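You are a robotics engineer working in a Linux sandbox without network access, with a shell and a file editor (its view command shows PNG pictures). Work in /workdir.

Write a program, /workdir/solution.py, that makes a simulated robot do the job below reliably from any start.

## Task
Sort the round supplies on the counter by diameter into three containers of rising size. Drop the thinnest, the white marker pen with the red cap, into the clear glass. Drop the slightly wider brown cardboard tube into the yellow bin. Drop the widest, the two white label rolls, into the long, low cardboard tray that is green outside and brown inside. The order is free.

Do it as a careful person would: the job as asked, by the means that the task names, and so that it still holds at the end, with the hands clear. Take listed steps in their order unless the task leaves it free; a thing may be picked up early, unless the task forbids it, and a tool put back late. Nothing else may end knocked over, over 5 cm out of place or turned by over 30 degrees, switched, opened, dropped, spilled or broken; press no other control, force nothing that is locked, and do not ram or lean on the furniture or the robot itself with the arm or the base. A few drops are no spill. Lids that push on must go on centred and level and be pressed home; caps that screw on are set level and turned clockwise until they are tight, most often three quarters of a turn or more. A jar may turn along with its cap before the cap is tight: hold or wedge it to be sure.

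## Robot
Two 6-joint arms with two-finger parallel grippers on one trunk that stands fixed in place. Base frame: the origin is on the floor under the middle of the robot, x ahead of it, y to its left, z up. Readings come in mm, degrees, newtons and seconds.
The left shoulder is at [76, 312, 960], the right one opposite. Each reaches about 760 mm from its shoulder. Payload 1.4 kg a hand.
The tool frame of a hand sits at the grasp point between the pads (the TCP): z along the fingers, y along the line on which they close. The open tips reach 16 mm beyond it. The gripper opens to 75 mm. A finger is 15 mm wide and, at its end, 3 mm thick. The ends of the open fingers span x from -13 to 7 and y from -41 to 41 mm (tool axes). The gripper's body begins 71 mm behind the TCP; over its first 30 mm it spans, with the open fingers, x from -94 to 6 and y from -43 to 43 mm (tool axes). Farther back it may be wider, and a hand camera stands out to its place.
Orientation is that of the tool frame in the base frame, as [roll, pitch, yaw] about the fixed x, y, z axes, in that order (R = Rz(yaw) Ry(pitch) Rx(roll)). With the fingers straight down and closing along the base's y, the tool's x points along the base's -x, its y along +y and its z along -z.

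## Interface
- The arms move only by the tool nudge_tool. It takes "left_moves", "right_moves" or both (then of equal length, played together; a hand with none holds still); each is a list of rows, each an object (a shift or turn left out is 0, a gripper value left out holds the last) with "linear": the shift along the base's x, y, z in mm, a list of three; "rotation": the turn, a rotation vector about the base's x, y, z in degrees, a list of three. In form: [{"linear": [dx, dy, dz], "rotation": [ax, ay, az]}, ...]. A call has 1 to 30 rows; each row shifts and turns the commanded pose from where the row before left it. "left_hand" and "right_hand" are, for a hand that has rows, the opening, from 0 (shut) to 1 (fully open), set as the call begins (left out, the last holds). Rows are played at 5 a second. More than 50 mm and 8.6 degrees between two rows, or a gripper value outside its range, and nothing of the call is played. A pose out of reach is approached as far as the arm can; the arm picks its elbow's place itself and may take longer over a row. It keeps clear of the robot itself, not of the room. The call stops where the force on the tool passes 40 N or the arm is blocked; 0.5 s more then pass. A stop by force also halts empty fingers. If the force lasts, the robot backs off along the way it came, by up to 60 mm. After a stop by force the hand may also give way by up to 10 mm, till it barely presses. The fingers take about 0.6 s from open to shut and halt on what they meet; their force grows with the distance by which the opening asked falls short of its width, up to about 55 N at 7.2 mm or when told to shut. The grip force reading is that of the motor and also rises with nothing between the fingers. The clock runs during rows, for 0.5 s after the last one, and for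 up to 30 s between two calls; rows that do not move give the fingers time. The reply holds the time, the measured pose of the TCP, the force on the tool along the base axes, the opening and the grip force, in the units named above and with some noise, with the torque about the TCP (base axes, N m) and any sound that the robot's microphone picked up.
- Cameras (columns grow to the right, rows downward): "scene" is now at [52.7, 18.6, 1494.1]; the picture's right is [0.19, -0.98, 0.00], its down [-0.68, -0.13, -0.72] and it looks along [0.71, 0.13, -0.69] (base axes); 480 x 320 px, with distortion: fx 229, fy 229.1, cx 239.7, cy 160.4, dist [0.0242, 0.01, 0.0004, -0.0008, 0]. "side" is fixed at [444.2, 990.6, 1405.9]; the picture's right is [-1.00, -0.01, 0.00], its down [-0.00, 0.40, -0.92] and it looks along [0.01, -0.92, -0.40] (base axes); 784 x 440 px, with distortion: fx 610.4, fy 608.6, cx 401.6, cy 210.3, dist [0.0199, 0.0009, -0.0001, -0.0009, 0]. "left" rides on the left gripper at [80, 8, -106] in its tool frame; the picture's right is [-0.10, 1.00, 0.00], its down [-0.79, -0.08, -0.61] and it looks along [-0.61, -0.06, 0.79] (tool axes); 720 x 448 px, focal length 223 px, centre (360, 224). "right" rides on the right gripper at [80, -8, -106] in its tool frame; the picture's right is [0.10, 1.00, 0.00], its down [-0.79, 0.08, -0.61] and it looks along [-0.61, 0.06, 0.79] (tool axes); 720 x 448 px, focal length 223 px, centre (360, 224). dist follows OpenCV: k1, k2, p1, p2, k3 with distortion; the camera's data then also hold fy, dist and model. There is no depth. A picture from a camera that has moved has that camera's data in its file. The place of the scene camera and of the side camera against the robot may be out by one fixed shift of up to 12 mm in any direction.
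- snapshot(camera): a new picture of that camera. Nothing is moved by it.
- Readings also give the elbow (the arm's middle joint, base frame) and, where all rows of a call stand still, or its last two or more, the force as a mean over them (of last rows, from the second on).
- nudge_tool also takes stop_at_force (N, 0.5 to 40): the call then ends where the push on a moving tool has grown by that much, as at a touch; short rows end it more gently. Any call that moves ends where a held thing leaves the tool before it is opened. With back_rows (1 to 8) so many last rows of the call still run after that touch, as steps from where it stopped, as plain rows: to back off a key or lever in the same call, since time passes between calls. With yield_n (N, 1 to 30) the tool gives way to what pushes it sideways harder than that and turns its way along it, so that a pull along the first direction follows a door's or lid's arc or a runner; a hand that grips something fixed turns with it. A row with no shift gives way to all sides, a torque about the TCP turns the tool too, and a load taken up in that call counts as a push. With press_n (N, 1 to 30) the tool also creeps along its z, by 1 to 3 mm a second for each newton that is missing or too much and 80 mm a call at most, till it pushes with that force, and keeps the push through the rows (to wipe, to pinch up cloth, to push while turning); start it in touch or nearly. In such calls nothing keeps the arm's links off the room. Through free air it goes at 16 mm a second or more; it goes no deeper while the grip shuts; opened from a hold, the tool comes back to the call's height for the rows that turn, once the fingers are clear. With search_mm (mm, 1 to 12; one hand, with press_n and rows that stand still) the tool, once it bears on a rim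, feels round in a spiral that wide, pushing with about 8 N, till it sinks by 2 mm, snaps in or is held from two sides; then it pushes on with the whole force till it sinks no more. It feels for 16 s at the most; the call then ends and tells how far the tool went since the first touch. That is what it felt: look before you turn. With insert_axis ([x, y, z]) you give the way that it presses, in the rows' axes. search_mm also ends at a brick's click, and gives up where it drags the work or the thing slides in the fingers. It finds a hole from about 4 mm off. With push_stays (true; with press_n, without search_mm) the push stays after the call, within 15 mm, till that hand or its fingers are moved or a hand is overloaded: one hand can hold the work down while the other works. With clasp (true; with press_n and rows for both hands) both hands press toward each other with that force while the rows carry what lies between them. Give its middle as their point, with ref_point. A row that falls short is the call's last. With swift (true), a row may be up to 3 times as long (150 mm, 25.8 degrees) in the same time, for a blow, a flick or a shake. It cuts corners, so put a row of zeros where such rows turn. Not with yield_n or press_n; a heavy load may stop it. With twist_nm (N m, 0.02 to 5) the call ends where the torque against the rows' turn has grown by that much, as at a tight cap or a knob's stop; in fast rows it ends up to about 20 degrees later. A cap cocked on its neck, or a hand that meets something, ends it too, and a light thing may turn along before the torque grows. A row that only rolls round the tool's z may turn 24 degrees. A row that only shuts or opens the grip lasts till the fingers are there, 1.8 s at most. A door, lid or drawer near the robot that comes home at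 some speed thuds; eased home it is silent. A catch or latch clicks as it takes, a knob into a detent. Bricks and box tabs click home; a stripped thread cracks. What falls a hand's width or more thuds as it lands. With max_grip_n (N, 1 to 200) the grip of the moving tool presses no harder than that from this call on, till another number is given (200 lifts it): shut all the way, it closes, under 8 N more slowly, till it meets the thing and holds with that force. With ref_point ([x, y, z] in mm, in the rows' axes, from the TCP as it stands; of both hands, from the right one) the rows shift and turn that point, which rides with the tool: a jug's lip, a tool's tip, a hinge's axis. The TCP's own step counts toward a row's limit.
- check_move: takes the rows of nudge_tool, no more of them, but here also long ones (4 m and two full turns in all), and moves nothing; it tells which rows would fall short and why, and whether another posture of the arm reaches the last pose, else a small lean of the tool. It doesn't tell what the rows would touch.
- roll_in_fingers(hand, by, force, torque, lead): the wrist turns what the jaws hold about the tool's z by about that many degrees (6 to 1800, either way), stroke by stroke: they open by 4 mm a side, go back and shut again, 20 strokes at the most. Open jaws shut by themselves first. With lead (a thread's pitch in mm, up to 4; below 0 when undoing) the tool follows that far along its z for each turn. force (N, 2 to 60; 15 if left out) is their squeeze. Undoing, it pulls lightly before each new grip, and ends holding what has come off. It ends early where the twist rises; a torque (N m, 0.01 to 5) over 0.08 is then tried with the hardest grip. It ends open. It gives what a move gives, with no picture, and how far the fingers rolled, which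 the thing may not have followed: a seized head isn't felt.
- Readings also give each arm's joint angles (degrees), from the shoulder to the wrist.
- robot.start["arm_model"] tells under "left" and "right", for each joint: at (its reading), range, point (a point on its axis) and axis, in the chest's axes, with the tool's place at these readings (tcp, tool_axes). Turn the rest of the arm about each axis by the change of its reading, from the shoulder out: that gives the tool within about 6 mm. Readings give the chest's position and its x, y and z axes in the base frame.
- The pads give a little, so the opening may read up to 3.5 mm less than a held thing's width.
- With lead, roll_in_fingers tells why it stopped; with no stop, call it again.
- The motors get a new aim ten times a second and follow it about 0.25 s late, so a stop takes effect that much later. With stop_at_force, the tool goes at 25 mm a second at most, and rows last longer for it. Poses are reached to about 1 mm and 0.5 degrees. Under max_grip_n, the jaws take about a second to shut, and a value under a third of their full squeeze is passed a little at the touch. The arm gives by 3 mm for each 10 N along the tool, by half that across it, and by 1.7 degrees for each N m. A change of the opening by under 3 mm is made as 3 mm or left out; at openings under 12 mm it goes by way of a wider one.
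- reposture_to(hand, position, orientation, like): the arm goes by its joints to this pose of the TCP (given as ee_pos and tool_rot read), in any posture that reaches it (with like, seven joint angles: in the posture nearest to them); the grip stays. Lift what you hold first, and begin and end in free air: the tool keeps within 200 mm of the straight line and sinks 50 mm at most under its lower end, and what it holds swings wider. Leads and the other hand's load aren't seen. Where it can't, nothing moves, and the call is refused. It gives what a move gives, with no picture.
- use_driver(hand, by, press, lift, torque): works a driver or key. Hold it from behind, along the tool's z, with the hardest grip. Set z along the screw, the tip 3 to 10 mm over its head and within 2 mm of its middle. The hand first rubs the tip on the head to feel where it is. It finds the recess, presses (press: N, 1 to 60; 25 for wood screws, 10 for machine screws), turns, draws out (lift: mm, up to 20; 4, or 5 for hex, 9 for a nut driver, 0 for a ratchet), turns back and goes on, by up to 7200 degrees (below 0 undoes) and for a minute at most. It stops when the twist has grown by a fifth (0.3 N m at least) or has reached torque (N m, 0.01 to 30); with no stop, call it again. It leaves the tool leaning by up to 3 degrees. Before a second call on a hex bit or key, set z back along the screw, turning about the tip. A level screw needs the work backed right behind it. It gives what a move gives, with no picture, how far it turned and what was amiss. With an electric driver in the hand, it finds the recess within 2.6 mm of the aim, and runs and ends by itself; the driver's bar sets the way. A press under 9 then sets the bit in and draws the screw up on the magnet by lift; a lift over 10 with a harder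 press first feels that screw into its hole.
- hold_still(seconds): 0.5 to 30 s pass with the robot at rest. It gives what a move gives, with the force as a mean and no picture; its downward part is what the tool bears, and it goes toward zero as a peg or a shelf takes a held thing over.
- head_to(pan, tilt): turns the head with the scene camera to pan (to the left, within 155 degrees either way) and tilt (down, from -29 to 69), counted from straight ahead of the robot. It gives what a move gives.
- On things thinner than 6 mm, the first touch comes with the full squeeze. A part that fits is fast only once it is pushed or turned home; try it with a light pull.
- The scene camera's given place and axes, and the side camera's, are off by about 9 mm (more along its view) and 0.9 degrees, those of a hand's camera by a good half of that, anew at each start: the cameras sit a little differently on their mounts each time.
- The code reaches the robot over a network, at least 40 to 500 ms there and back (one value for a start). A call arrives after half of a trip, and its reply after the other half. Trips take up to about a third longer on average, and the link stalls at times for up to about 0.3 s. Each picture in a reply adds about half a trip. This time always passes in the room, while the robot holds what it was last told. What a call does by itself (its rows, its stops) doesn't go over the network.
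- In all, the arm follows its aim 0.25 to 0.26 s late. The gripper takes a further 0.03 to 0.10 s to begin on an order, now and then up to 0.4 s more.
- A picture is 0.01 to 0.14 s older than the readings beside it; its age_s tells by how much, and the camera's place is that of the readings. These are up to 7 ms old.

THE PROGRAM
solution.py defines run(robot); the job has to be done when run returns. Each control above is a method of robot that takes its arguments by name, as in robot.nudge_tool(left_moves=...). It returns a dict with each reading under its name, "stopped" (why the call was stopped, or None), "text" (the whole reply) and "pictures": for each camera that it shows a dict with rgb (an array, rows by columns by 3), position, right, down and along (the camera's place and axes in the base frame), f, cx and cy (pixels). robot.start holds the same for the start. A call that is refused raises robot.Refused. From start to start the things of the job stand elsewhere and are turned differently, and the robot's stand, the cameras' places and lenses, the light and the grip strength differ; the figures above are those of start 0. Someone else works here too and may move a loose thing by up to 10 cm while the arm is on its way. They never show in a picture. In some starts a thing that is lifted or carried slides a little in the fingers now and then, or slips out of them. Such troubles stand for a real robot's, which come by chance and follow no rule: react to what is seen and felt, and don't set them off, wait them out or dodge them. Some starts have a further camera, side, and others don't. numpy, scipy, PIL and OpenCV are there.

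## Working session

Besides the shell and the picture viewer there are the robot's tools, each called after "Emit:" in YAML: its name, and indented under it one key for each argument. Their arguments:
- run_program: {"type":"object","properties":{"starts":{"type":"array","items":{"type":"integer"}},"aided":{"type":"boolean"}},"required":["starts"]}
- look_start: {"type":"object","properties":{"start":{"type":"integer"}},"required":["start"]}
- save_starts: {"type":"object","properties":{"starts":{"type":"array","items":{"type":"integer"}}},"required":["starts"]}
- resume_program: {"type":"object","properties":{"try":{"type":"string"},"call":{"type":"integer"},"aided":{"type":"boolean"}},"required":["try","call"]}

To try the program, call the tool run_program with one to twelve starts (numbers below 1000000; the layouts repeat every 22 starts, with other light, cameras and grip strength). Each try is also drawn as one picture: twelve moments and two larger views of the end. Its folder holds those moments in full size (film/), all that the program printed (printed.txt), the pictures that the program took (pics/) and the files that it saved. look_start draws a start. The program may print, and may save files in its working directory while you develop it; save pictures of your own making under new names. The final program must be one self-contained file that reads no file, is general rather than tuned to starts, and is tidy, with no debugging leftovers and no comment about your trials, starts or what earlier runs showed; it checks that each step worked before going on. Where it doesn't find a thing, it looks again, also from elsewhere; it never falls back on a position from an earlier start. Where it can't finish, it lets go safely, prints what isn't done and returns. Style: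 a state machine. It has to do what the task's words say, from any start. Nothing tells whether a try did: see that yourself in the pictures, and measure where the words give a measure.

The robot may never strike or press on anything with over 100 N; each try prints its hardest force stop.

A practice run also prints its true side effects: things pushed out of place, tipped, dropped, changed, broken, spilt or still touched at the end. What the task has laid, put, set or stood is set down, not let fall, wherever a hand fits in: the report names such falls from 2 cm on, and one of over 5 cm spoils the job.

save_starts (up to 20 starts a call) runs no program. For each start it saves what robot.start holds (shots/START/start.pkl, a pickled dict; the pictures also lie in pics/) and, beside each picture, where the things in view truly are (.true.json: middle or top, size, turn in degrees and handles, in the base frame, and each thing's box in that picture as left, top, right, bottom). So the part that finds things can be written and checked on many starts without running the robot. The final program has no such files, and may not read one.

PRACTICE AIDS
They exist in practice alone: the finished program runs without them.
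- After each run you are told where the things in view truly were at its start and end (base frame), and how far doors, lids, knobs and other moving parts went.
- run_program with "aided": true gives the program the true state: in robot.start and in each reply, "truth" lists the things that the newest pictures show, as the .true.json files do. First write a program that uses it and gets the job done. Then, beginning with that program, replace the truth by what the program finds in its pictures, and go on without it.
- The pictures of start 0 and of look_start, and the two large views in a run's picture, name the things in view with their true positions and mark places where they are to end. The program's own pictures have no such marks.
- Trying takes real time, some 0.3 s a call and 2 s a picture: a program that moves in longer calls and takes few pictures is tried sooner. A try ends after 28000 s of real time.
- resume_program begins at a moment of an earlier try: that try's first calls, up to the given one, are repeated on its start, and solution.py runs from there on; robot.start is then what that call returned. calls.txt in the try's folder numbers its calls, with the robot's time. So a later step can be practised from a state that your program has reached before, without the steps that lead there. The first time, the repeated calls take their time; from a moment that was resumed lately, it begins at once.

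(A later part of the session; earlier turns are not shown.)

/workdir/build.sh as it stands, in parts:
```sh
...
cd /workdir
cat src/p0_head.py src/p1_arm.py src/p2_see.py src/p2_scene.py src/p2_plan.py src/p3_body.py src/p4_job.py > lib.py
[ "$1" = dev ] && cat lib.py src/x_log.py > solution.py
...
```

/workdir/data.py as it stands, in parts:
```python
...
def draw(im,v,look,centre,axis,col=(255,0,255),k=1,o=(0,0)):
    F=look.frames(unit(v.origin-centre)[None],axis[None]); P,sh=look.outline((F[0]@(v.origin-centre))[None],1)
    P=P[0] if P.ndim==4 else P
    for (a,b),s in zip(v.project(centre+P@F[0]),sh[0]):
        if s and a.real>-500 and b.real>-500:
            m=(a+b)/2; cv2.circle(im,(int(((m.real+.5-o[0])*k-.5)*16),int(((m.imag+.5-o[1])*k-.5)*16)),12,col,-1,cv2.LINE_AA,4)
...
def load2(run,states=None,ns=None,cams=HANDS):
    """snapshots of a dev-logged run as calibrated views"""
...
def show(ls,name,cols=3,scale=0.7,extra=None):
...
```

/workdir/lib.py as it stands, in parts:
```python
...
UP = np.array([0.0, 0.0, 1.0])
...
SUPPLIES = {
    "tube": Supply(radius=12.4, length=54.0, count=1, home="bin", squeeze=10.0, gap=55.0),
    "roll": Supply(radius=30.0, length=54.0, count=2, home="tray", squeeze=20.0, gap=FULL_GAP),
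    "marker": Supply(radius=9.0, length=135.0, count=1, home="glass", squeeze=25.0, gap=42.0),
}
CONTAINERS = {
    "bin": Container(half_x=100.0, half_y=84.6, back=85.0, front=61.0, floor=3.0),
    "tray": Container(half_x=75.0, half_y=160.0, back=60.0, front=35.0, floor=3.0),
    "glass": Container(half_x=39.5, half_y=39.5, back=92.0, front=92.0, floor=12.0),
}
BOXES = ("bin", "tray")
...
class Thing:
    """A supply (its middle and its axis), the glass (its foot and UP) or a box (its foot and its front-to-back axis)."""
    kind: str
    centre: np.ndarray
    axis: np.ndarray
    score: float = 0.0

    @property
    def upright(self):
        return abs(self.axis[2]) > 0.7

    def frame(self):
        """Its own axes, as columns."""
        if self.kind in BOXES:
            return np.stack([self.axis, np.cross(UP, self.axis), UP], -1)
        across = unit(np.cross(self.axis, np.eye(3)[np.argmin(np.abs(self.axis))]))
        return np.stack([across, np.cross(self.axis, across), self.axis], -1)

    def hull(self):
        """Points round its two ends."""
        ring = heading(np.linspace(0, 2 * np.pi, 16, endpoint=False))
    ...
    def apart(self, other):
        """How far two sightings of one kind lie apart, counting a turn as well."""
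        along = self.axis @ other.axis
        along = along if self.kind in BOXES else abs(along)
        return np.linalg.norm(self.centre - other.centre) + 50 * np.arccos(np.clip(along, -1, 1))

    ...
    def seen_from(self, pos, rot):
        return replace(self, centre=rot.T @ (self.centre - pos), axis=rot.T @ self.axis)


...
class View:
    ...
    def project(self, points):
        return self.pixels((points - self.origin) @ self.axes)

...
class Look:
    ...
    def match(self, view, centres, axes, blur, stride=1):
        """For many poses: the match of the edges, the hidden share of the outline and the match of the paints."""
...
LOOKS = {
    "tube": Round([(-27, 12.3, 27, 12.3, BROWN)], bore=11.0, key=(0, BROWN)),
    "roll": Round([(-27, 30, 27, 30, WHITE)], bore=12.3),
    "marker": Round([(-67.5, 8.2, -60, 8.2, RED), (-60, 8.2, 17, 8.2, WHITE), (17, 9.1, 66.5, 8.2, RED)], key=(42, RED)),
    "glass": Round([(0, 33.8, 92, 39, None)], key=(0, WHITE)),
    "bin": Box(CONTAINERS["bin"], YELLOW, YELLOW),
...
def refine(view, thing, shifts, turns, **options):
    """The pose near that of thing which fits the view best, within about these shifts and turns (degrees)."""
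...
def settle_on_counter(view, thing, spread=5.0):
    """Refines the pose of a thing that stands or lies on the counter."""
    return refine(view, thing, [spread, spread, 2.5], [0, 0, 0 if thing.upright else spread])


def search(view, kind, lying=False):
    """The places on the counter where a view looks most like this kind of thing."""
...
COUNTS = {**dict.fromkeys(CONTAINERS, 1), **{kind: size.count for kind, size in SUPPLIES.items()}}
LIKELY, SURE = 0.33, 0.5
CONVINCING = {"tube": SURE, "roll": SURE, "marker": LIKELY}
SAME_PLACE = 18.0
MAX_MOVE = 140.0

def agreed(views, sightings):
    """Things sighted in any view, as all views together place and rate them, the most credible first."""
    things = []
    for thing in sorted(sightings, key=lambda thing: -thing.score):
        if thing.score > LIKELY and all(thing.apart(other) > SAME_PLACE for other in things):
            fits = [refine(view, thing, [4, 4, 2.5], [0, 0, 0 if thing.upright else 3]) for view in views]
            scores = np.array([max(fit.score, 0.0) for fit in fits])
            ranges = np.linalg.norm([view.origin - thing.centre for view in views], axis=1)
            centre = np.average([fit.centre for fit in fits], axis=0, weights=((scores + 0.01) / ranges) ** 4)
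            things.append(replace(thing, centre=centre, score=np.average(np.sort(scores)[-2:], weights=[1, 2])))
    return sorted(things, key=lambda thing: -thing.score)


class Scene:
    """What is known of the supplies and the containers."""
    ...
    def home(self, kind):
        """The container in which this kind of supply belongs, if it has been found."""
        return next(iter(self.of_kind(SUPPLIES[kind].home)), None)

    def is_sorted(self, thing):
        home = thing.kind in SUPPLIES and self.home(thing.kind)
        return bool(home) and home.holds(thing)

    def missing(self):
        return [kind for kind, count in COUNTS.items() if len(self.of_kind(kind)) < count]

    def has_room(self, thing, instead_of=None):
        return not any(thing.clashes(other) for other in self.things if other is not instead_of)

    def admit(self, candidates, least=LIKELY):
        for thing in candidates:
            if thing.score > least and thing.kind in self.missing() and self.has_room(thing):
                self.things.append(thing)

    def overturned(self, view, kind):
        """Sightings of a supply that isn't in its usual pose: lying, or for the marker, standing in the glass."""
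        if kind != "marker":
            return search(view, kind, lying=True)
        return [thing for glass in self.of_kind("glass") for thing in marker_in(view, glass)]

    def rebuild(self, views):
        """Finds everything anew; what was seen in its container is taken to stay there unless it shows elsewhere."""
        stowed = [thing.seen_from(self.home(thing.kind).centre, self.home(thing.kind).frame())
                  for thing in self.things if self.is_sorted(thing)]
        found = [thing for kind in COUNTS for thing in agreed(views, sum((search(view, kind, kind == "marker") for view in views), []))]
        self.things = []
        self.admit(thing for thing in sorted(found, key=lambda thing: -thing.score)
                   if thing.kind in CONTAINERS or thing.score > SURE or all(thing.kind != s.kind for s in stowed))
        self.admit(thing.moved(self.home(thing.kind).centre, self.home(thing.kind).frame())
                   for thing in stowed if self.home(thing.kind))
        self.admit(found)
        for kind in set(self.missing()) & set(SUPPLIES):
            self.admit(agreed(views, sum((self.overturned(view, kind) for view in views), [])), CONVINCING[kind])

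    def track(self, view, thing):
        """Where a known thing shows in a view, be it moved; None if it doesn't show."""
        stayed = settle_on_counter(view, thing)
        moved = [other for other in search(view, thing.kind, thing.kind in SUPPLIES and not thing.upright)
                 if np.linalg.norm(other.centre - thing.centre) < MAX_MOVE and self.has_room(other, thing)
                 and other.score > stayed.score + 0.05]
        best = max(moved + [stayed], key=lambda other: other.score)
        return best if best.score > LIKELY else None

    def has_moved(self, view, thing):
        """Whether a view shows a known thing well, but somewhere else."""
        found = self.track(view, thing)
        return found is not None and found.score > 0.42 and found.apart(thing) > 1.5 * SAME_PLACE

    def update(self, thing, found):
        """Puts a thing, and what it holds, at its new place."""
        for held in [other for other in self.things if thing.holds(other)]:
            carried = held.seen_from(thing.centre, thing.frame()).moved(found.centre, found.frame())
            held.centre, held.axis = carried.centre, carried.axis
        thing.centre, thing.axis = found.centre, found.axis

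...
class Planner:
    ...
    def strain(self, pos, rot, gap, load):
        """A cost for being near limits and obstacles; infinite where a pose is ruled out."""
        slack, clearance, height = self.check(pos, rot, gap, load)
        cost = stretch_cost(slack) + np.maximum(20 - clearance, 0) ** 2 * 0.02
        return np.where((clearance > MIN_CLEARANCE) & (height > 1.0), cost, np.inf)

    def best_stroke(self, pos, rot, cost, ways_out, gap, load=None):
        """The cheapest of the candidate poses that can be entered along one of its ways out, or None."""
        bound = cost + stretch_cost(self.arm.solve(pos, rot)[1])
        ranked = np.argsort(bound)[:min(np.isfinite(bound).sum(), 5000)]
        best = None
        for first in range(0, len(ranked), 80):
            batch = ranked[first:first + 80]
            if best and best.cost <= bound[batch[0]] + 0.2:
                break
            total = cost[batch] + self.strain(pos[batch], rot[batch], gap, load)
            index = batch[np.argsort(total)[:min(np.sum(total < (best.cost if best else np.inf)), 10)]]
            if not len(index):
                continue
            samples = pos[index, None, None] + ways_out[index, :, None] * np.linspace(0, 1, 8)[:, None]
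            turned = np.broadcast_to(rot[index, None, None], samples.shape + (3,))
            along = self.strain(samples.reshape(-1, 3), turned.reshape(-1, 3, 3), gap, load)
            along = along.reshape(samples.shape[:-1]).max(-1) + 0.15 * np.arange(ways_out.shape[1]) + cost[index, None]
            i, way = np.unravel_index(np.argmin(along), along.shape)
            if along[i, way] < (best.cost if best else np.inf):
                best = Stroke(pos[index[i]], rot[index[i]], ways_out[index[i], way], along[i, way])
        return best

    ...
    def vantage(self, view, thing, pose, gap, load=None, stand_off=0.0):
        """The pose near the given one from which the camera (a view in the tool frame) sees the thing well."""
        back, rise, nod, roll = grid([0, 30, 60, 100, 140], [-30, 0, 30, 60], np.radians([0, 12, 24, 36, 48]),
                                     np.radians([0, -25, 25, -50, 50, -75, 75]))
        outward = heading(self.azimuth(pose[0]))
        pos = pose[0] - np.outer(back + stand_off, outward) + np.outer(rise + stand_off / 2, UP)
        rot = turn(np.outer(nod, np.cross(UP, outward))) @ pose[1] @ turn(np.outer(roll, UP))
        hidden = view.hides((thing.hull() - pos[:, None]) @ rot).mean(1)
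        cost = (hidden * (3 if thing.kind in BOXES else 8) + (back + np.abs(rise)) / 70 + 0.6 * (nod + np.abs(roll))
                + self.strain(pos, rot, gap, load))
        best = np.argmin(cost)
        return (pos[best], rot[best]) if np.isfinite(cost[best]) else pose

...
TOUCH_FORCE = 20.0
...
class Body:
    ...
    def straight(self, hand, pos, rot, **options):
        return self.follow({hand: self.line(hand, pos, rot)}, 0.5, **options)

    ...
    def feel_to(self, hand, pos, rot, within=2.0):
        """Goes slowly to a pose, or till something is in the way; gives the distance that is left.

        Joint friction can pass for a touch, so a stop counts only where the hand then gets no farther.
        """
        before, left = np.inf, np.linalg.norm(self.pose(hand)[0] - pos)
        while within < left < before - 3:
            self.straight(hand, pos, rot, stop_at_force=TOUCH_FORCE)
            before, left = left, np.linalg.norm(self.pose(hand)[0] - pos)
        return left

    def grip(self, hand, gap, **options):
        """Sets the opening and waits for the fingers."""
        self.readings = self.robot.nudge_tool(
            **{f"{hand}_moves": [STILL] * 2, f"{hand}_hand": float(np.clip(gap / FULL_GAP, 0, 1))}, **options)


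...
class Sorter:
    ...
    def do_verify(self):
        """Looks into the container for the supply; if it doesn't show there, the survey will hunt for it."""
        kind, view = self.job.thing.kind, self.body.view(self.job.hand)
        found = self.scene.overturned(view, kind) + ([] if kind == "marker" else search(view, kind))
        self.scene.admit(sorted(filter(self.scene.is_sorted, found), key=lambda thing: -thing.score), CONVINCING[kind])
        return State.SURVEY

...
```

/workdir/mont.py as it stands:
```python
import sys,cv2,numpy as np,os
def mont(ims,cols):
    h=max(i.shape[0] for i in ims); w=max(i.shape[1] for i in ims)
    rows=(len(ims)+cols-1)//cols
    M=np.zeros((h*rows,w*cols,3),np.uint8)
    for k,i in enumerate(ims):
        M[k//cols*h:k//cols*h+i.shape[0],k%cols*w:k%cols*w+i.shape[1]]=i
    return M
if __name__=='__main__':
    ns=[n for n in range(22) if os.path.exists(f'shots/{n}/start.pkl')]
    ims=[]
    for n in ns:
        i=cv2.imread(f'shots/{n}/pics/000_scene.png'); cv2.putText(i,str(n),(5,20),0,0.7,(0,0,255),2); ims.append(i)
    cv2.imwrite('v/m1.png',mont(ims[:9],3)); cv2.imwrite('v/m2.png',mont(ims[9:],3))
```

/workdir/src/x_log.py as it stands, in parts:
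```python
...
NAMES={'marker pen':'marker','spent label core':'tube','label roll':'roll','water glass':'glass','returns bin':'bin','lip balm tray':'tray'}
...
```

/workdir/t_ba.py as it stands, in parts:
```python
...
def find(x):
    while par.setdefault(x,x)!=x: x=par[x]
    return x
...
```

View /workdir/runs/013_start12/film.png

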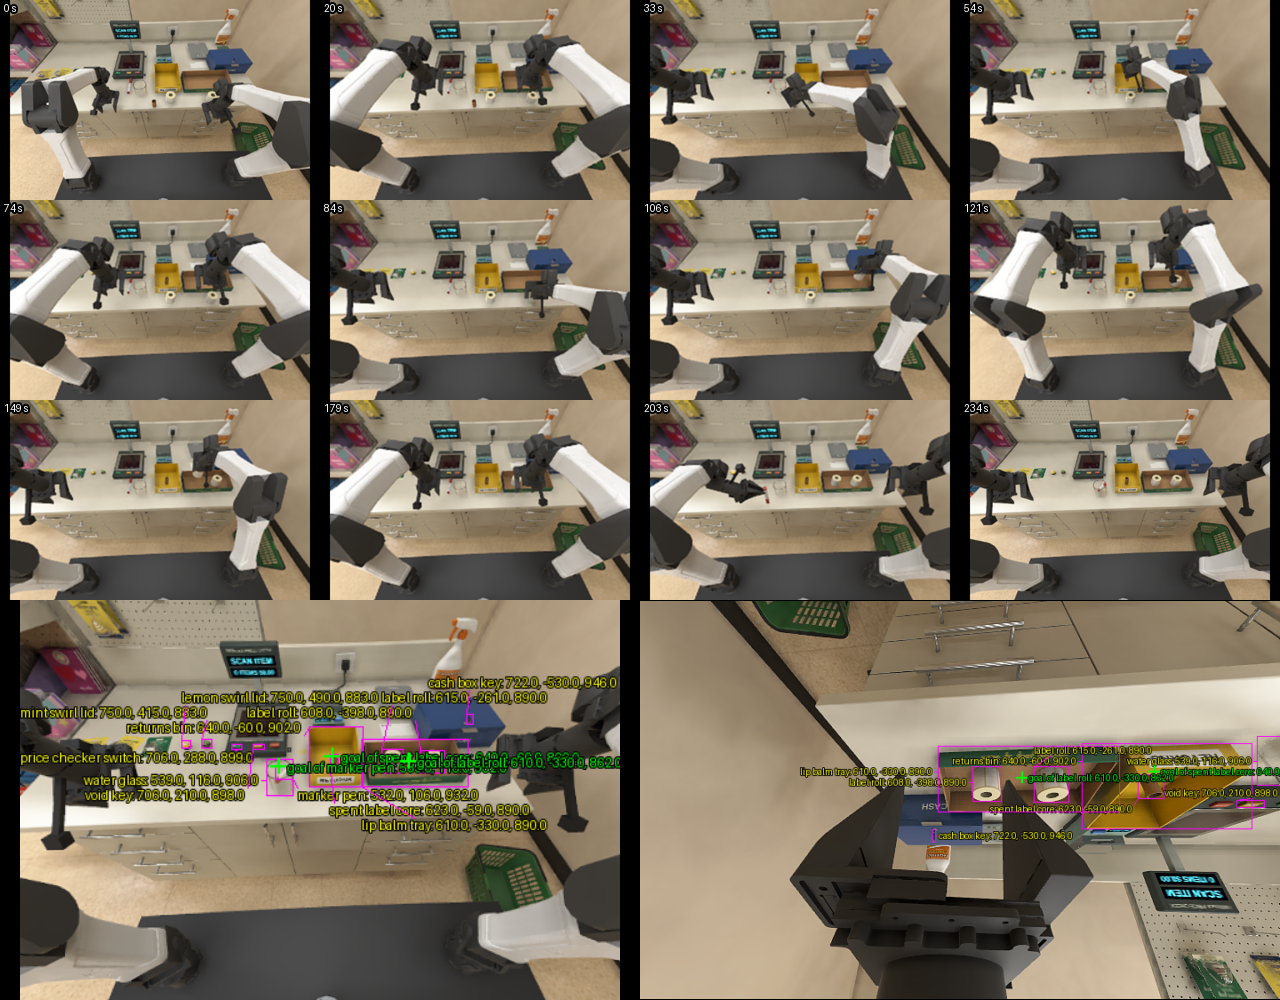

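```bash
cd /workdir && grep -n -B14 -A10 "LET_GO" runs/013_start10/out.txt | cut -c1-220; echo ------; grep -A16 -m1 " CARRY" runs/013_start12/out.txt | head -3; awk '/ CARRY/{c++} c>=2&&c<=7' runs/013_start12/out.txt | grep -E "track|CARRY|ALIGN" | cut -c1-150; echo -----; awk '/ CARRY/{c++} c>=2&&c<=5' runs/013_start17/out.txt | grep -E "track|CARRY|ALIGN"| cut -c1-150; echo ----; tail -32 runs/013_start18/out.txt | cut -c1-260; cat data.py t_s.py
```

```text
73-     roll* 0.81 [ 7.6 -2.2 -2.2] | tray 0.78 [5.3 0.5] | roll 0.73 [2.5 1.1 0.6] | bin 0.72 [ 4.3 -1.4] | tube* 0.62 [ 9.6  3.8 -3.6] | marker 0.61 [ 2.7  1.3 -2.7] | glass 0.61 [ 3.2 -1.6]  cpu 4.9
74-110 CHOOSE
75-     roll right [ 458.5 -176.9  887.6] cost 0.3 tilt 35 cpu 0.3
76-110 APPROACH
77-     move 114mm 24deg left [-0.7 -0.3  1.6] 0.7 F [1.1, -0.4, 2.4] 
78-120 AIM
79-     track roll hid 0.00 ('0.67', 'moved 1.7', 'err', '[ 2.7  2.6 -0.2]')
80-     track tray hid 0.16 ('0.68', 'moved 2.7', 'err', '[4.3 3. ]')
81-     track bin hid 0.25 ('0.50', 'moved 5.7', 'err', '[2.4 2.6]')
82-120 GRIP
83-     move 3mm 1deg left [-1.5  0.4  1.2] 0.4 F [-2.6, -2.0, -0.9] 
84-     move 71mm 0deg left [2.8 1.9 4.3] 0.5 F [-0.9, 0.1, 1.6] 
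85-     move 5mm 0deg left [-5.1 -0.5 -7.5] 0.7 F [1.0, -0.8, 1.6] 
86-     gap 74.9 tcp [ 453.6 -175.9  886.4]
87:128 LET_GO
88-     move 78mm 0deg left [ 0.4 -0.8 -9.8] 0.7 F [1.0, -1.4, -3.1] 
89-132 SURVEY
90-     roll* 0.81 [ 5.8 -4.8 -2.2] | tray 0.79 [ 5.7 -3.2] | roll 0.74 [ 3.7 -1.2 -1.2] | bin 0.71 [ 4.6 -3.1] | glass 0.67 [-0.7 -0.3] | marker 0.66 [ 4.9  1.5 -6. ] | tube* 0.64 [ 9.9  0.3 -3.4]  cpu 3.9
91-138 CHOOSE
92-     roll right [ 459.7 -179.2  885.8] cost 0.3 tilt 45 cpu 0.3
93-138 APPROACH
94-     move 111mm 31deg left [-0.7  1.7 -0.8] 0.9 F [1.4, -0.2, 0.9] 
95-147 AIM
96-     track roll hid 0.00 ('0.70', 'moved 3.7', 'err', '[2.  1.4 0.9]')
97-     track tray hid 0.16 ('0.66', 'moved 6.4', 'err', '[5.  2.8]')
------
40 CARRY
     load 0.82 d=6.3 [6.1 0.1 6.7] ang -134 err [-0.3  3.3  4.9] gap 24.6
     move 197mm 19deg left [-4.  -1.1 13.9] 0.6 F [-5.0, -2.2, -1.0] 
92 CARRY
94 ALIGN
     track tray hid 0.38 ('0.38', 'moved 151.3', 'err', '[-39.3  34.1]')
94 CARRY
99 ALIGN
     track tray hid 0.22 ('0.60', 'moved 153.8', 'err', '[ 3.1 -2.8]')
99 CARRY
103 ALIGN
     track tray hid 0.09 ('0.73', 'moved 3.4', 'err', '[2.5 0.3]')
     track tray hid 0.34 None
     track roll hid 0.00 ('0.75', 'moved 2.9', 'err', '[1.3 4.4 0.5]')
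     track tray hid 0.62 None
     track bin hid 0.12 ('0.53', 'moved 4.7', 'err', '[-1.6  3.5]')
146 CARRY
149 ALIGN
     track tray hid 0.44 None
149 CARRY
152 ALIGN
     track tray hid 0.12 ('0.67', 'moved 1.7', 'err', '[ 2.1 -0.5]')
152 CARRY
155 ALIGN
     track tray hid 0.31 ('0.37', 'moved 5.3', 'err', '[ 6.6 -1.3]')
     track tray hid 0.31 None
     track marker hid 0.00 ('0.73', 'moved 2.1', 'err', '[0.9 3.9 2.2]')
     track glass hid 0.25 ('0.61', 'moved 4.1', 'err', '[0.4 5.3]')
-----
80 CARRY
83 ALIGN
     track tray hid 0.44 ('0.40', 'moved 154.8', 'err', '[-47.4  23.9]')
83 CARRY
88 ALIGN
     track tray hid 0.31 ('0.37', 'moved 148.8', 'err', '[ 3.4 23.3]')
88 CARRY
92 ALIGN
     track tray hid 0.28 ('0.59', 'moved 20.8', 'err', '[5.5 2.9]')
92 CARRY
96 ALIGN
     track tray hid 0.28 ('0.49', 'moved 2.5', 'err', '[6.8 2. ]')
     track tray hid 0.41 ('0.42', 'moved 151.4', 'err', '[-41.4  21.8]')
     track roll hid 0.03 ('0.67', 'moved 2.8', 'err', '[ 3.6  2.9 -1.8]')
     track tray hid 0.38 ('0.51', 'moved 3.1', 'err', '[4.5 3. ]')
     track bin hid 0.06 ('0.58', 'moved 4.4', 'err', '[3.3 4.4]')
----
     move 3mm 1deg left [ 0.7  0.9 -4. ] 0.6 F [2.7, 1.9, 0.0] 
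     move 4mm 1deg left [-2.8 -0.7 -3.3] 1.3 F [-5.1, 0.1, -3.5] 
     move 4mm 1deg left [ 0.5 -0.2  1.9] 0.2 F [3.6, 1.5, -0.5] 
     move 72mm 0deg left [ 2.2 -0.7 12.8] 1.8 F [-0.3, 0.9, 2.0] 
     move 13mm 2deg left [-1.   0.1 -0.8] 0.4 F [-0.5, 0.1, 1.6] 
     gap 16.0 tcp [483.3 363.9 876.2]
180 LIFT
     move 73mm 1deg left [ -0.7   0.1 -12. ] 1.5 F [-0.1, 0.1, -2.9] 
183 CARRY
     load 0.70 d=4.1 [29.9 -0.5 -4.9] ang 110 err [-3.7 -1.2  2.8] gap 16.0
     move 180mm 74deg left [-0.4  0.1  9.8] 1.7 F [-5.8, 2.6, -1.5] 
187 ALIGN
     load 0.66 d=0.5 [29.7 -0.4 -5.1] ang 110 err [-3.1 -1.5  1.7] gap 16.0
     track glass hid 0.00 ('0.67', 'moved 8.7', 'err', '[ 1.  -4.1]')
     move 11mm 101deg left [ 4.4 -2.6 -6.8] 1.8 F [4.8, -1.7, -0.3] 
     move 9mm 2deg left [-0.9  0.5 -1.7] 0.4 F [4.3, -1.9, -1.2] 
193 LOWER
     load 0.63 d=4.5 [28.4 -0.7 -1.6] ang 109 err [ 2.8 -0.9 -3.3] gap 16.0
     track glass hid 1.00 None
     move 94mm 0deg left [-0.4  3.7 12.4] 1.8 F [0.8, 0.9, 2.1] 
     move 13mm 2deg left [-1.3 -0.2 -2.1] 0.2 F [-2.3, 1.7, 1.8] 
200 RELEASE
     move 98mm 0deg left [ -1.1  -2.7 -12.2] 1.4 F [-0.9, -0.4, -2.5] 
204 VERIFY
     roll* 0.83 [ 1.3  1.3 -1.1] | tube* 0.83 [ 4.2  0.1 -2.6] | roll* 0.81 [ 1.9  0.1 -2.3] | bin 0.69 [2.1 0.5] | tray 0.69 [ 3.  -0.3] | glass 0.53 [ 1.  -4.1] MISSING ['marker'] cpu 0.2
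204 SURVEY
     tube* 0.84 [ 4.6  0.8 -2.7] | roll* 0.84 [ 1.8  0.8 -1.7] | roll* 0.84 [ 2.5 -0.7 -2.5] | tray 0.77 [ 2.7 -0.7] | bin 0.72 [3.1 0.5] | marker 0.47 [ 51.1   4.  -66.6] MISSING ['glass'] cpu 29.3
240 CHOOSE
240 SURVEY
     tube* 0.83 [ 3.2  0.3 -1.8] | roll* 0.82 [ 1.9  1.3 -1.9] | roll* 0.81 [ 1.5  0.3 -2.2] | tray 0.73 [3. 0.] | bin 0.70 [2.6 0.8] | glass 0.45 [0.2 1.3] | marker* 0.66 [ 2.9 -0.8 -0.8]  cpu 4.1
256 CHOOSE
256 FINISH
"""calibrated views of logged runs (dev only)"""
from dev import *
import lib as L
from lib import *
class Fake:
    def __init__(s,start): s.start=start
def setread(B,h,rd,gap):
    B.readings=dict(B.readings); B.readings[h+'_ee_pos']=rd[0]; B.readings[h+'_tool_rot']=Rotation.from_matrix(rd[1]).as_euler('xyz',degrees=True); B.readings[h+'_finger_gap']=gap
def load_run(run,tags=None):
    s=int(run.split('start')[1]); LK=looks(run)
    S=pickle.load(open(f'shots/{s}/start.pkl','rb')); B=Body(Fake(S))
    out=[]
    for h in HANDS:
        mine=[l for l in LK if l['cam']==h]
        rds=[tuple(map(np.array,l['poses'][h])) for l in mine]
        cf=f'{run}/calib2_{h}.pkl'
        if not os.path.exists(cf):
            B.calibrate(h,[(S['pictures'][h],B.reading(h))]+[(loadpic(l['file']),q) for l,q in zip(mine[:2],rds)])
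            pickle.dump((B.mounts[h],B.tints[h],B.arms[h]),open(cf,'wb'))
        B.mounts[h],B.tints[h],B.arms[h]=pickle.load(open(cf,'rb'))
        for l,rd in zip(mine,rds):
            if tags and l['tag'] not in tags: continue
            setread(B,h,rd,l['gaps'][h]); v=B.develop(h,loadpic(l['file']),rd).without(*B.gripper(h))
            l['tool']=B.pose(h); l['tview']=v; l['view']=v.moved(*l['tool']); l['off']=np.degrees(B.arms[h].offset[3:]); l['mount']=B.mounts[h]; l['run']=run; l['arm']=B.arms[h]
            l['things']=things_from(l['truth'],L); out.append(l)
    return out
def draw(im,v,look,centre,axis,col=(255,0,255),k=1,o=(0,0)):
    F=look.frames(unit(v.origin-centre)[None],axis[None]); P,sh=look.outline((F[0]@(v.origin-centre))[None],1)
    P=P[0] if P.ndim==4 else P
    for (a,b),s in zip(v.project(centre+P@F[0]),sh[0]):
        if s and a.real>-500 and b.real>-500:
            m=(a+b)/2; cv2.circle(im,(int(((m.real+.5-o[0])*k-.5)*16),int(((m.imag+.5-o[1])*k-.5)*16)),12,col,-1,cv2.LINE_AA,4)
SHOTS=[s for s in range(40) if s%22 not in(3,13,21)]
def load2(run,states=None,ns=None,cams=HANDS):
    """snapshots of a dev-logged run as calibrated views"""
    D=pickle.load(open(run+'/log.pkl','rb')); log=D['log']; B=Body(Fake(log[0])); out=[]
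    for h in HANDS:
        B.mounts[h],B.tints[h],off=D['calib'][h]; B.arms[h].calibrate(off)
    fs=sorted((f[:-4] for f in glob.glob(run+'/pics/*.png') if not os.path.basename(f).startswith('000_')),key=lambda f:int(os.path.basename(f).split('_')[0]))
    for i in range(1,len(log)): log[i]={**{k:v for k,v in log[i-1].items() if k.startswith(('left_','right_','time'))},**log[i]}
    for e,f in zip([e for e in log if e['call']=='snapshot'],fs):
        h=e['kw']['camera']
        if (states and e['state'] not in states) or (ns and e['n'] not in ns) or h not in cams: continue
        B.readings=e; assert f.endswith(h); p=dict(e['pics'][h]); p['rgb']=cv2.imread(f+'.png')[...,::-1].copy()
        v=B.develop(h,p,B.reading(h)).without(*B.gripper(h)); tool=B.pose(h)
        out.append(dict(n=e['n'],cam=h,state=e['state'],file=f,tview=v,view=v.moved(*tool),tool=tool,gap=B.gap(h),truth=e.get('truth'),arm=B.arms[h],time=e['time'],
            known=[Thing(*t) for t in e.get('things',[])],load=e.get('load') and Thing(*e['load']),things=things_from(e.get('truth') or [],L)))
    return out
def show(ls,name,cols=3,scale=0.7,extra=None):
    from mont import mont
    ims=[]
    for l in ls:
        v=l['view']; im=v.rgb[...,::-1].copy()
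        for t in l['known']: draw(im,v,LOOKS[t.kind],t.centre,t.axis)
        if l['load']: t=l['load'].moved(*l['tool']); draw(im,v,LOOKS[t.kind],t.centre,t.axis,(255,255,0))
        for t in l.get('extra',[]): draw(im,v,LOOKS[t.kind],t.centre,t.axis,(0,200,0))
        im=cv2.resize(im[::-1,::-1],None,fx=scale,fy=scale,interpolation=cv2.INTER_AREA); cv2.putText(im,'%d %s'%(l['n'],l['state']),(5,18),0,0.55,(0,0,255),2); ims.append(im)
    cv2.imwrite(name,mont(ims,cols))
from data import *
import sys
run=sys.argv[1]; a,b=int(sys.argv[2]),int(sys.argv[3])
ls=load2(run,ns=range(a,b+1),cams=sys.argv[4:5] or HANDS); print([(l['n'],l['state']) for l in ls]); show(ls[:9],'v/a.png')
```

```bash
cd /workdir && cat > t_al.py <<'EOF'
from data import *
import sys
ls=[]
for run in ('runs/013_start12','runs/013_start17'):
    a=[l for l in load2(run,states=['ALIGN']) if l['load'] and l['load'].kind=='roll']
    ls+=a[:5] if run.endswith('12') else a[:4]
for l in ls:
    l['known']=[t for t in l['things'] if t.kind=='tray'] if isinstance(l['things'],list) else l['known']
show(ls,'v/a.png',cols=3,scale=0.62)
EOF
python t_al.py; sed -n 1,60p dev.py
```

```text
import json,cv2,numpy as np
def loadpic(path):
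    p=json.load(open(path+'.json'))
    for k in('position','right','down','along'): p[k]=np.array(p[k])
    p['rgb']=cv2.imread(path+'.png')[...,::-1].copy()
    return p
def proj(p,P):
    d=np.asarray(P,float)-p['position']; z=d@p['along']; x=d@p['right']/z; y=d@p['down']/z
    if 'dist' in p:
        k1,k2,p1,p2,k3=p['dist']; r2=x*x+y*y; g=1+r2*(k1+r2*(k2+r2*k3))
        x,y=x*g+2*p1*x*y+p2*(r2+2*x*x),y*g+p1*(r2+2*y*y)+2*p2*x*y
    return np.stack([p['f']*x+p['cx'],p.get('fy',p['f'])*y+p['cy']],-1),z
import glob,pickle,os
NAMES={'marker pen':'marker','spent label core':'tube','label roll':'roll','water glass':'glass','returns bin':'bin','lip balm tray':'tray'}
def things_from(truth,L):
    out=[]
    for t in truth:
        k=NAMES.get(t['name'])
        if not k or 'centre' not in t: continue
        c=np.array(t['centre']); yaw=np.radians(t['yaw'])
        if k in L.CONTAINERS:
            c=c*[1,1,0]+[0,0,860]; ax=L.heading(yaw+np.pi/2) if k!='glass' else L.UP.copy()
        elif k=='marker': ax=L.heading(yaw)
        else: ax=L.UP.copy()
        if not any(o.kind==k and np.linalg.norm(o.centre-c)<3 for o in out): out.append(L.Thing(k,c,ax))
    return out
def start_truth(n,L):
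    T=[]
    for f in glob.glob(f'shots/{n}/pics/*.true.json'): T+=json.load(open(f))['things']
    return things_from(T,L)
LAYOUTS=[n for n in range(22) if n not in(3,13,21)]
def looks(run):
    """log entries of a run with their picture paths"""
    L=json.load(open(run+'/log.json'))
    fs=[f[:-4] for f in sorted(glob.glob(run+'/pics/*.png')) if not os.path.basename(f).startswith('000_')]
    for l,f in zip(L,fs):
        assert f.endswith(l['cam']),(f,l['cam'])
        l['file']=f
    return L[:len(fs)]
```

View /workdir/v/a.png

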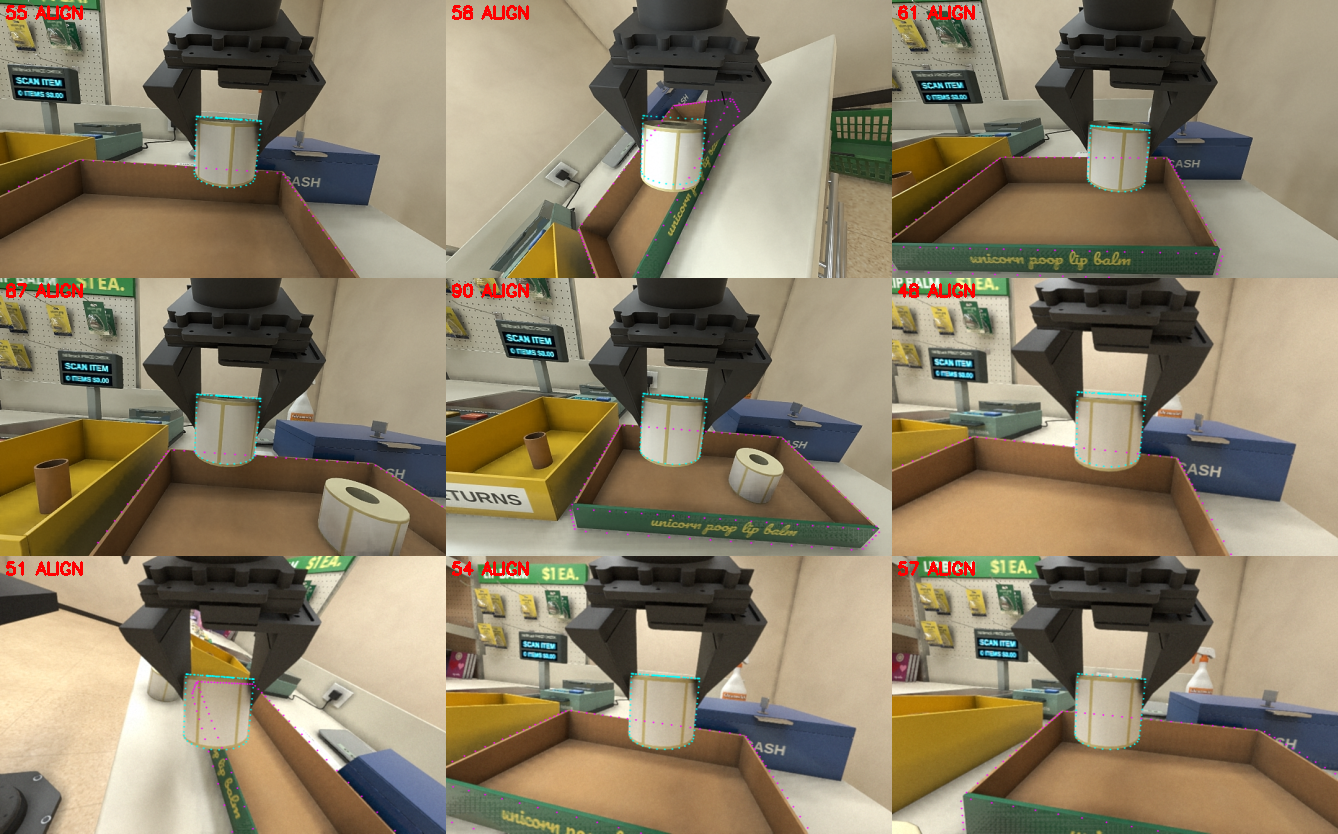

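```bash
cd /workdir && python - <<'EOF'
p='src/p2_scene.py'; s=open(p).read()
a=s.index('    def rebuild('); b=s.index('    def update(')
s=s[:a]+'''    def rebuild(self, views):
        """Finds everything anew; what was seen in its container is taken to stay there unless it shows elsewhere."""
        stowed = [thing.seen_from(*self.home(thing.kind).pose) for thing in self.things if self.is_sorted(thing)]
        found = [thing for kind in COUNTS for thing in agreed(views, lambda view: search(view, kind, kind == "marker"))]
        self.things = []
        self.admit(thing for thing in found if thing.score > SURE or thing.kind in CONTAINERS)
        self.admit(thing.moved(*self.home(thing.kind).pose) for thing in stowed if self.home(thing.kind))
        for kind in set(self.missing()) & set(SUPPLIES):
            found += [thing for thing in agreed(views, lambda view: self.overturned(view, kind))
                      if thing.score > CONVINCING[kind]]
        self.admit(found)

    def track(self, view, thing):
        """Where a known thing shows in a view, be it moved; None if it doesn't show."""
        stayed = settle_on_counter(view, thing)
        moved = [other for other in search(view, thing.kind, thing.kind in SUPPLIES and not thing.upright)
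                 if other.apart(thing) < MAX_MOVE and self.has_room(other, thing)
                 and other.score > max(stayed.score + 0.05, PLAIN)]
        best = max(moved + [stayed], key=lambda other: other.score)
        return best if best.score > LIKELY else None

    def has_moved(self, view, thing):
        """Whether a view shows a known thing well, but somewhere else."""
        found = self.track(view, thing)
        return found is not None and found.score > PLAIN and found.apart(thing) > 1.5 * SAME_PLACE

'''+s[b:]
s=s.replace('LIKELY, SURE = 0.33, 0.5','LIKELY, PLAIN, SURE = 0.33, 0.42, 0.5')
s=s.replace('''def agreed(views, sightings):
    """Things sighted in any view, as all views together place and rate them, the most credible first."""
    things = []
    for thing in sorted(sightings, key=lambda thing: -thing.score):''','''def ranked(things):
    return sorted(things, key=lambda thing: -thing.score)


def agreed(views, find):
    """What is found in any of the views, as all of them together place and rate it."""
    things = []
    for thing in ranked(thing for view in views for thing in find(view)):''')
s=s.replace('''    return sorted(things, key=lambda thing: -thing.score)


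class Scene''','''    return things


class Scene''')
s=s.replace('''    def admit(self, candidates, least=LIKELY):
        for thing in candidates:
            if thing.score > least and''','''    def admit(self, candidates):
        """Takes in the most credible candidates of the kinds that are missing."""
        for thing in ranked(candidates):
            if thing.score > LIKELY and''')
s=s.replace('held.seen_from(thing.centre, thing.frame()).moved(found.centre, found.frame())','held.seen_from(*thing.pose).moved(*found.pose)')
open(p,'w').write(s)

p='src/p0_head.py'; s=open(p).read()
s=s.replace('''    def frame(self):
        """Its own''','''    @property
    def pose(self):
        return self.centre, self.frame()

    def frame(self):
        """Its own''')
open(p,'w').write(s)

p='src/p2_plan.py'; s=open(p).read()
s=s.replace('''        cost = (hidden * (3 if thing.kind in BOXES else 8) + (back + np.abs(rise)) / 70 + 0.6 * (nod + np.abs(roll))
                + self.strain(pos, rot, gap, load))''','''        cost = 8 * hidden + (back + np.abs(rise)) / 70 + 0.6 * (nod + np.abs(roll)) + self.strain(pos, rot, gap, load)''')
s=s.replace('ranked = np.argsort(bound)','order = np.argsort(bound)').replace('len(ranked), 80','len(order), 80').replace('batch = ranked[first','batch = order[first')
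open(p,'w').write(s)

p='src/p3_body.py'; s=open(p).read()
a=s.index('        before, left = np.inf'); b=s.index('    def grip(')
s=s[:a]+'''        for _ in range(8):
            before = self.pose(hand)[0]
            if np.linalg.norm(pos - before) < within:
                break
            self.straight(hand, pos, rot, stop_at_force=TOUCH_FORCE)
            if np.linalg.norm(self.pose(hand)[0] - before) < 3:
                break
        return np.linalg.norm(pos - self.pose(hand)[0])

'''+s[b:]
open(p,'w').write(s)

p='src/p4_job.py'; s=open(p).read()
s=s.replace('''        self.scene.admit(sorted(filter(self.scene.is_sorted, found), key=lambda thing: -thing.score), CONVINCING[kind])
''','''        self.scene.admit(thing for thing in found if thing.score > CONVINCING[kind] and self.scene.is_sorted(thing))
''')
open(p,'w').write(s)
EOF
./build.sh dev && python -c "import solution" && grep -n "ranked" lib.py; cat t_merge.py | head -40
```

```text
693:def ranked(things):
700:    for thing in ranked(thing for view in views for thing in find(view)):
735:        for thing in ranked(candidates):
from data import *
import time
np.set_printoptions(suppress=True,precision=1,linewidth=200)
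for s in (1,2,4,5,6,7):
    Ls=load_run(f'runs/009_start{s}',['V1','V2']); views=[l['view'] for l in Ls]; T=start_truth(s,L)
    t0=time.time(); sc=Scene(); sc.rebuild(views); dt=time.time()-t0
    print(s,'%.1fs'%dt,sc.missing(),' '.join('%s %.2f/%.0f'%(t.kind,t.score,min(t.apart(u) for u in T if u.kind==t.kind)) for t in sc.things))
    o=[]
    for k,ly in [(k,k=='marker') for k in COUNTS]+[('tube',1),('roll',1)]:
        F=[f for f in agreed(views,sum((search(v,k,ly) for v in views),[])) if min(f.apart(u) for u in T if u.kind==k)>20]
        G=[f for f in F if sc.has_room(f)]
        o.append('%s%s %.2f/%.2f'%(k,'L'*ly,F[0].score if F else 0,G[0].score if G else 0))
    print('   false',' '.join(o))
```

```bash
cd /workdir && cat > t_sv.py <<'EOF'
"""offline: redo every survey of dev-logged runs"""
from data import *
import sys,time,itertools
from multiprocessing import Pool
cv2.setNumThreads(1)
def truth_of(ls):
    out=[]
    for l in ls:
        for t in l['truth'] or []:
            k=NAMES.get(t['name'])
            if k and 'centre' in t:
                c=np.array(t['centre'])
                if k in CONTAINERS: c[2]=860
                if not any(k==kk and np.linalg.norm(c-cc)<5 for kk,cc in out): out.append((k,c))
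    return out
def one(run):
    ls=load2(run,states=['SURVEY']); groups=[]; res=[]
    for l in ls:
        if groups and l['n']-groups[-1][-1]['n']<=4 and len(groups[-1])<4: groups[-1].append(l)
        else: groups.append([l])
    for g in groups:
        if len(g)<4: continue
        T=truth_of(g); sc=Scene(); sc.things=[copy(t) for t in g[0]['known']]; views=[l['view'] for l in g]
        allf=[]; ag=L.agreed
        def spy(v,f): r=ag(v,f); allf.extend(r); return r
        L.agreed=spy; sc.rebuild(views); L.agreed=ag
        err=lambda t:min([np.linalg.norm(t.centre-c) for k,c in T if k==t.kind] or [99])
        bad=['%s %.2f/%.0f'%(t.kind,t.score,err(t)) for t in sc.things if err(t)>14 or t.score<0.48]
        fal=['%s%s %.2f'%(t.kind,'' if t.upright or t.kind in BOXES else 'L',t.score) for t in allf if err(t)>25 and t.score>0.36 and sc.has_room(t)]
        if bad or fal or sc.missing(): res.append('%s n%d missing %s weak %s false %s'%(run[5:],g[0]['n'],sc.missing(),bad,fal))
    return res,len(groups)
if __name__=='__main__':
    runs=sorted(sum((glob.glob('runs/'+a+'*') for a in sys.argv[1:]),[])); n=0
    with Pool(2) as p:
        for r,k in p.imap(one,runs):
            n+=k
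            for x in r: print(x,flush=True)
    print(n,'surveys')
EOF
OMP_NUM_THREADS=1 OPENBLAS_NUM_THREADS=1 timeout 570 python t_sv.py 012 013
```

```text
012_start0 n9 missing [] weak ['glass 0.42/3'] false []
012_start0 n62 missing [] weak ['glass 0.43/3'] false []
012_start0 n97 missing [] weak ['glass 0.40/3'] false []
012_start0 n128 missing [] weak ['glass 0.40/2'] false []
012_start0 n160 missing ['glass'] weak ['marker 0.34/120'] false []
012_start1 n257 missing [] weak ['glass 0.45/2'] false []
012_start4 n9 missing [] weak ['glass 0.47/2'] false []
012_start4 n91 missing [] weak ['glass 0.43/5'] false []
012_start4 n155 missing [] weak ['roll 0.78/16', 'glass 0.44/4'] false []
012_start4 n187 missing [] weak ['roll 0.76/14', 'glass 0.45/1'] false []
012_start4 n218 missing [] weak ['roll 0.78/17', 'glass 0.44/1'] false []
012_start5 n129 missing [] weak ['marker 0.47/11'] false []
012_start6 n140 missing [] weak ['glass 0.45/6'] false []
012_start7 n143 missing [] weak ['glass 0.41/1'] false []
012_start8 n9 missing [] weak ['glass 0.45/3'] false []
012_start8 n88 missing [] weak ['glass 0.45/2'] false []
012_start8 n119 missing [] weak ['glass 0.44/2'] false []
012_start8 n146 missing [] weak ['glass 0.42/2'] false []
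012_start8 n175 missing [] weak ['glass 0.46/3'] false []
012_start8 n215 missing [] weak ['glass 0.45/5'] false []
012_start9 n27 missing [] weak [] false ['glass 0.38']
012_start9 n77 missing [] weak [] false ['glass 0.38']
013_start10 n37 missing [] weak [] false ['rollL 0.43', 'rollL 0.43', 'rollL 0.41']
013_start10 n121 missing [] weak ['tube 0.62/14'] false []
013_start11 n115 missing [] weak ['glass 0.47/3'] false []
013_start12 n39 missing [] weak [] false ['rollL 0.39', 'rollL 0.44', 'rollL 0.39']
013_start14 n129 missing [] weak ['glass 0.45/5'] false []
013_start15 n122 missing [] weak ['glass 0.37/1', 'marker 0.33/5'] false []
013_start16 n36 missing [] weak ['glass 0.48/2'] false []
013_start16 n60 missing [] weak ['glass 0.48/1'] false []
013_start16 n86 missing [] weak ['glass 0.47/1'] false []
013_start16 n117 missing [] weak ['glass 0.41/2'] false []
013_start17 n34 missing [] weak [] false ['tubeL 0.38', 'tubeL 0.36']
013_start17 n66 missing [] weak [] false ['tube 0.37', 'tube 0.36']
013_start17 n120 missing [] weak ['glass 0.40/3', 'marker 0.35/8'] false []
013_start18 n9 missing [] weak ['marker 0.46/1'] false []
013_start18 n35 missing [] weak ['marker 0.45/1'] false []
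013_start18 n58 missing [] weak ['marker 0.47/1'] false []
013_start18 n83 missing [] weak ['marker 0.46/1'] false []
013_start18 n113 missing [] weak ['glass 0.45/6'] false []
013_start18 n119 missing [] weak ['glass 0.41/5'] false []
013_start18 n125 missing [] weak ['glass 0.46/1'] false []
013_start19 n61 missing [] weak [] false ['tube 0.65']
013_start19 n86 missing [] weak [] false ['tube 0.67']
013_start19 n115 missing [] weak ['glass 0.42/3', 'marker 0.38/8'] false []
013_start20 n33 missing [] weak [] false ['tube 0.64']
013_start20 n61 missing [] weak [] false ['glass 0.39']
013_start20 n89 missing [] weak [] false ['glass 0.39']
013_start20 n117 missing [] weak ['marker 0.44/7'] false ['glass 0.38']
104 surveys
```

```bash
cd /workdir && cat > t_c.py <<'EOF'
from data import *
from t_sv import truth_of
from mont import mont
import sys
def group(run,n):
    return load2('runs/'+run,states=['SURVEY'],ns=range(n,n+8))[:4]
def crop(l,t,half=60,k=2.5,label=''):
    v=l['view']; p=v.project(t.centre+UP*(40 if t.kind=='glass' else 0)); x,y=int(p.real)-half,int(p.imag)-half
    big=np.pad(v.rgb[...,::-1],((2000,2000),(2000,2000),(0,0)))
    x,y=np.clip([x,y],-1800,1800); im=cv2.resize(big[y+2000:y+2000+2*half,x+2000:x+2000+2*half],None,fx=k,fy=k,interpolation=cv2.INTER_CUBIC)
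    draw(im,v,LOOKS[t.kind],t.centre,t.axis,k=k,o=(x,y)); im=np.ascontiguousarray(im[::-1,::-1]); cv2.putText(im,label,(3,14),0,0.45,(0,0,255),1); return im
def row(g,t,name):
    out=[]
    for l in g:
        f=refine(l['view'],t,[4,4,2.5],[0,0,0 if t.upright else 3]); e,h,p=(float(x[0]) for x in LOOKS[t.kind].match(l['view'],f.centre[None],f.axis[None],0))
        out.append(crop(l,f,label='%s s%.2f e%.2f h%.2f p%.2f'%(name,f.score,e,h,p)))
    return out
if __name__=='__main__':
    ims=[]
    for run,n,kind,want in eval(sys.argv[1]):
        g=group(run,n); T=truth_of(g); views=[l['view'] for l in g]
        if want: t=Thing(kind,[c for k,c in T if k==kind][0],UP.copy())
        else:
            sc=Scene(); sc.things=[copy(t) for t in g[0]['known']]; sc.rebuild(views)
            t=[t for t in ranked(agreed(views,lambda v:search(v,kind))) if min(np.linalg.norm(t.centre-c) for k,c in T if k==kind)>25 and sc.has_room(t)][0]
        print(run,kind,t.centre.round(),round(t.score,2),[c.round() for k,c in T if k==kind]); ims+=row(g,t,run[-2:])
    cv2.imwrite('v/a.png',mont(ims,4))
EOF
python t_c.py "[('012_start0',160,'glass',1),('013_start15',122,'glass',1),('012_start9',27,'glass',0),('013_start19',61,'tube',0)]"
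```

```text
012_start0 glass [640. 154. 860.] 0.0 [array([640., 154., 860.])]
013_start15 glass [580. 239. 860.] 0.0 [array([580., 239., 860.])]
012_start9 glass [646. 376. 859.] 0.38 [array([571., 187., 860.])]
013_start19 tube [638.   2. 875.] 0.65 [array([617., -13., 890.])]
```

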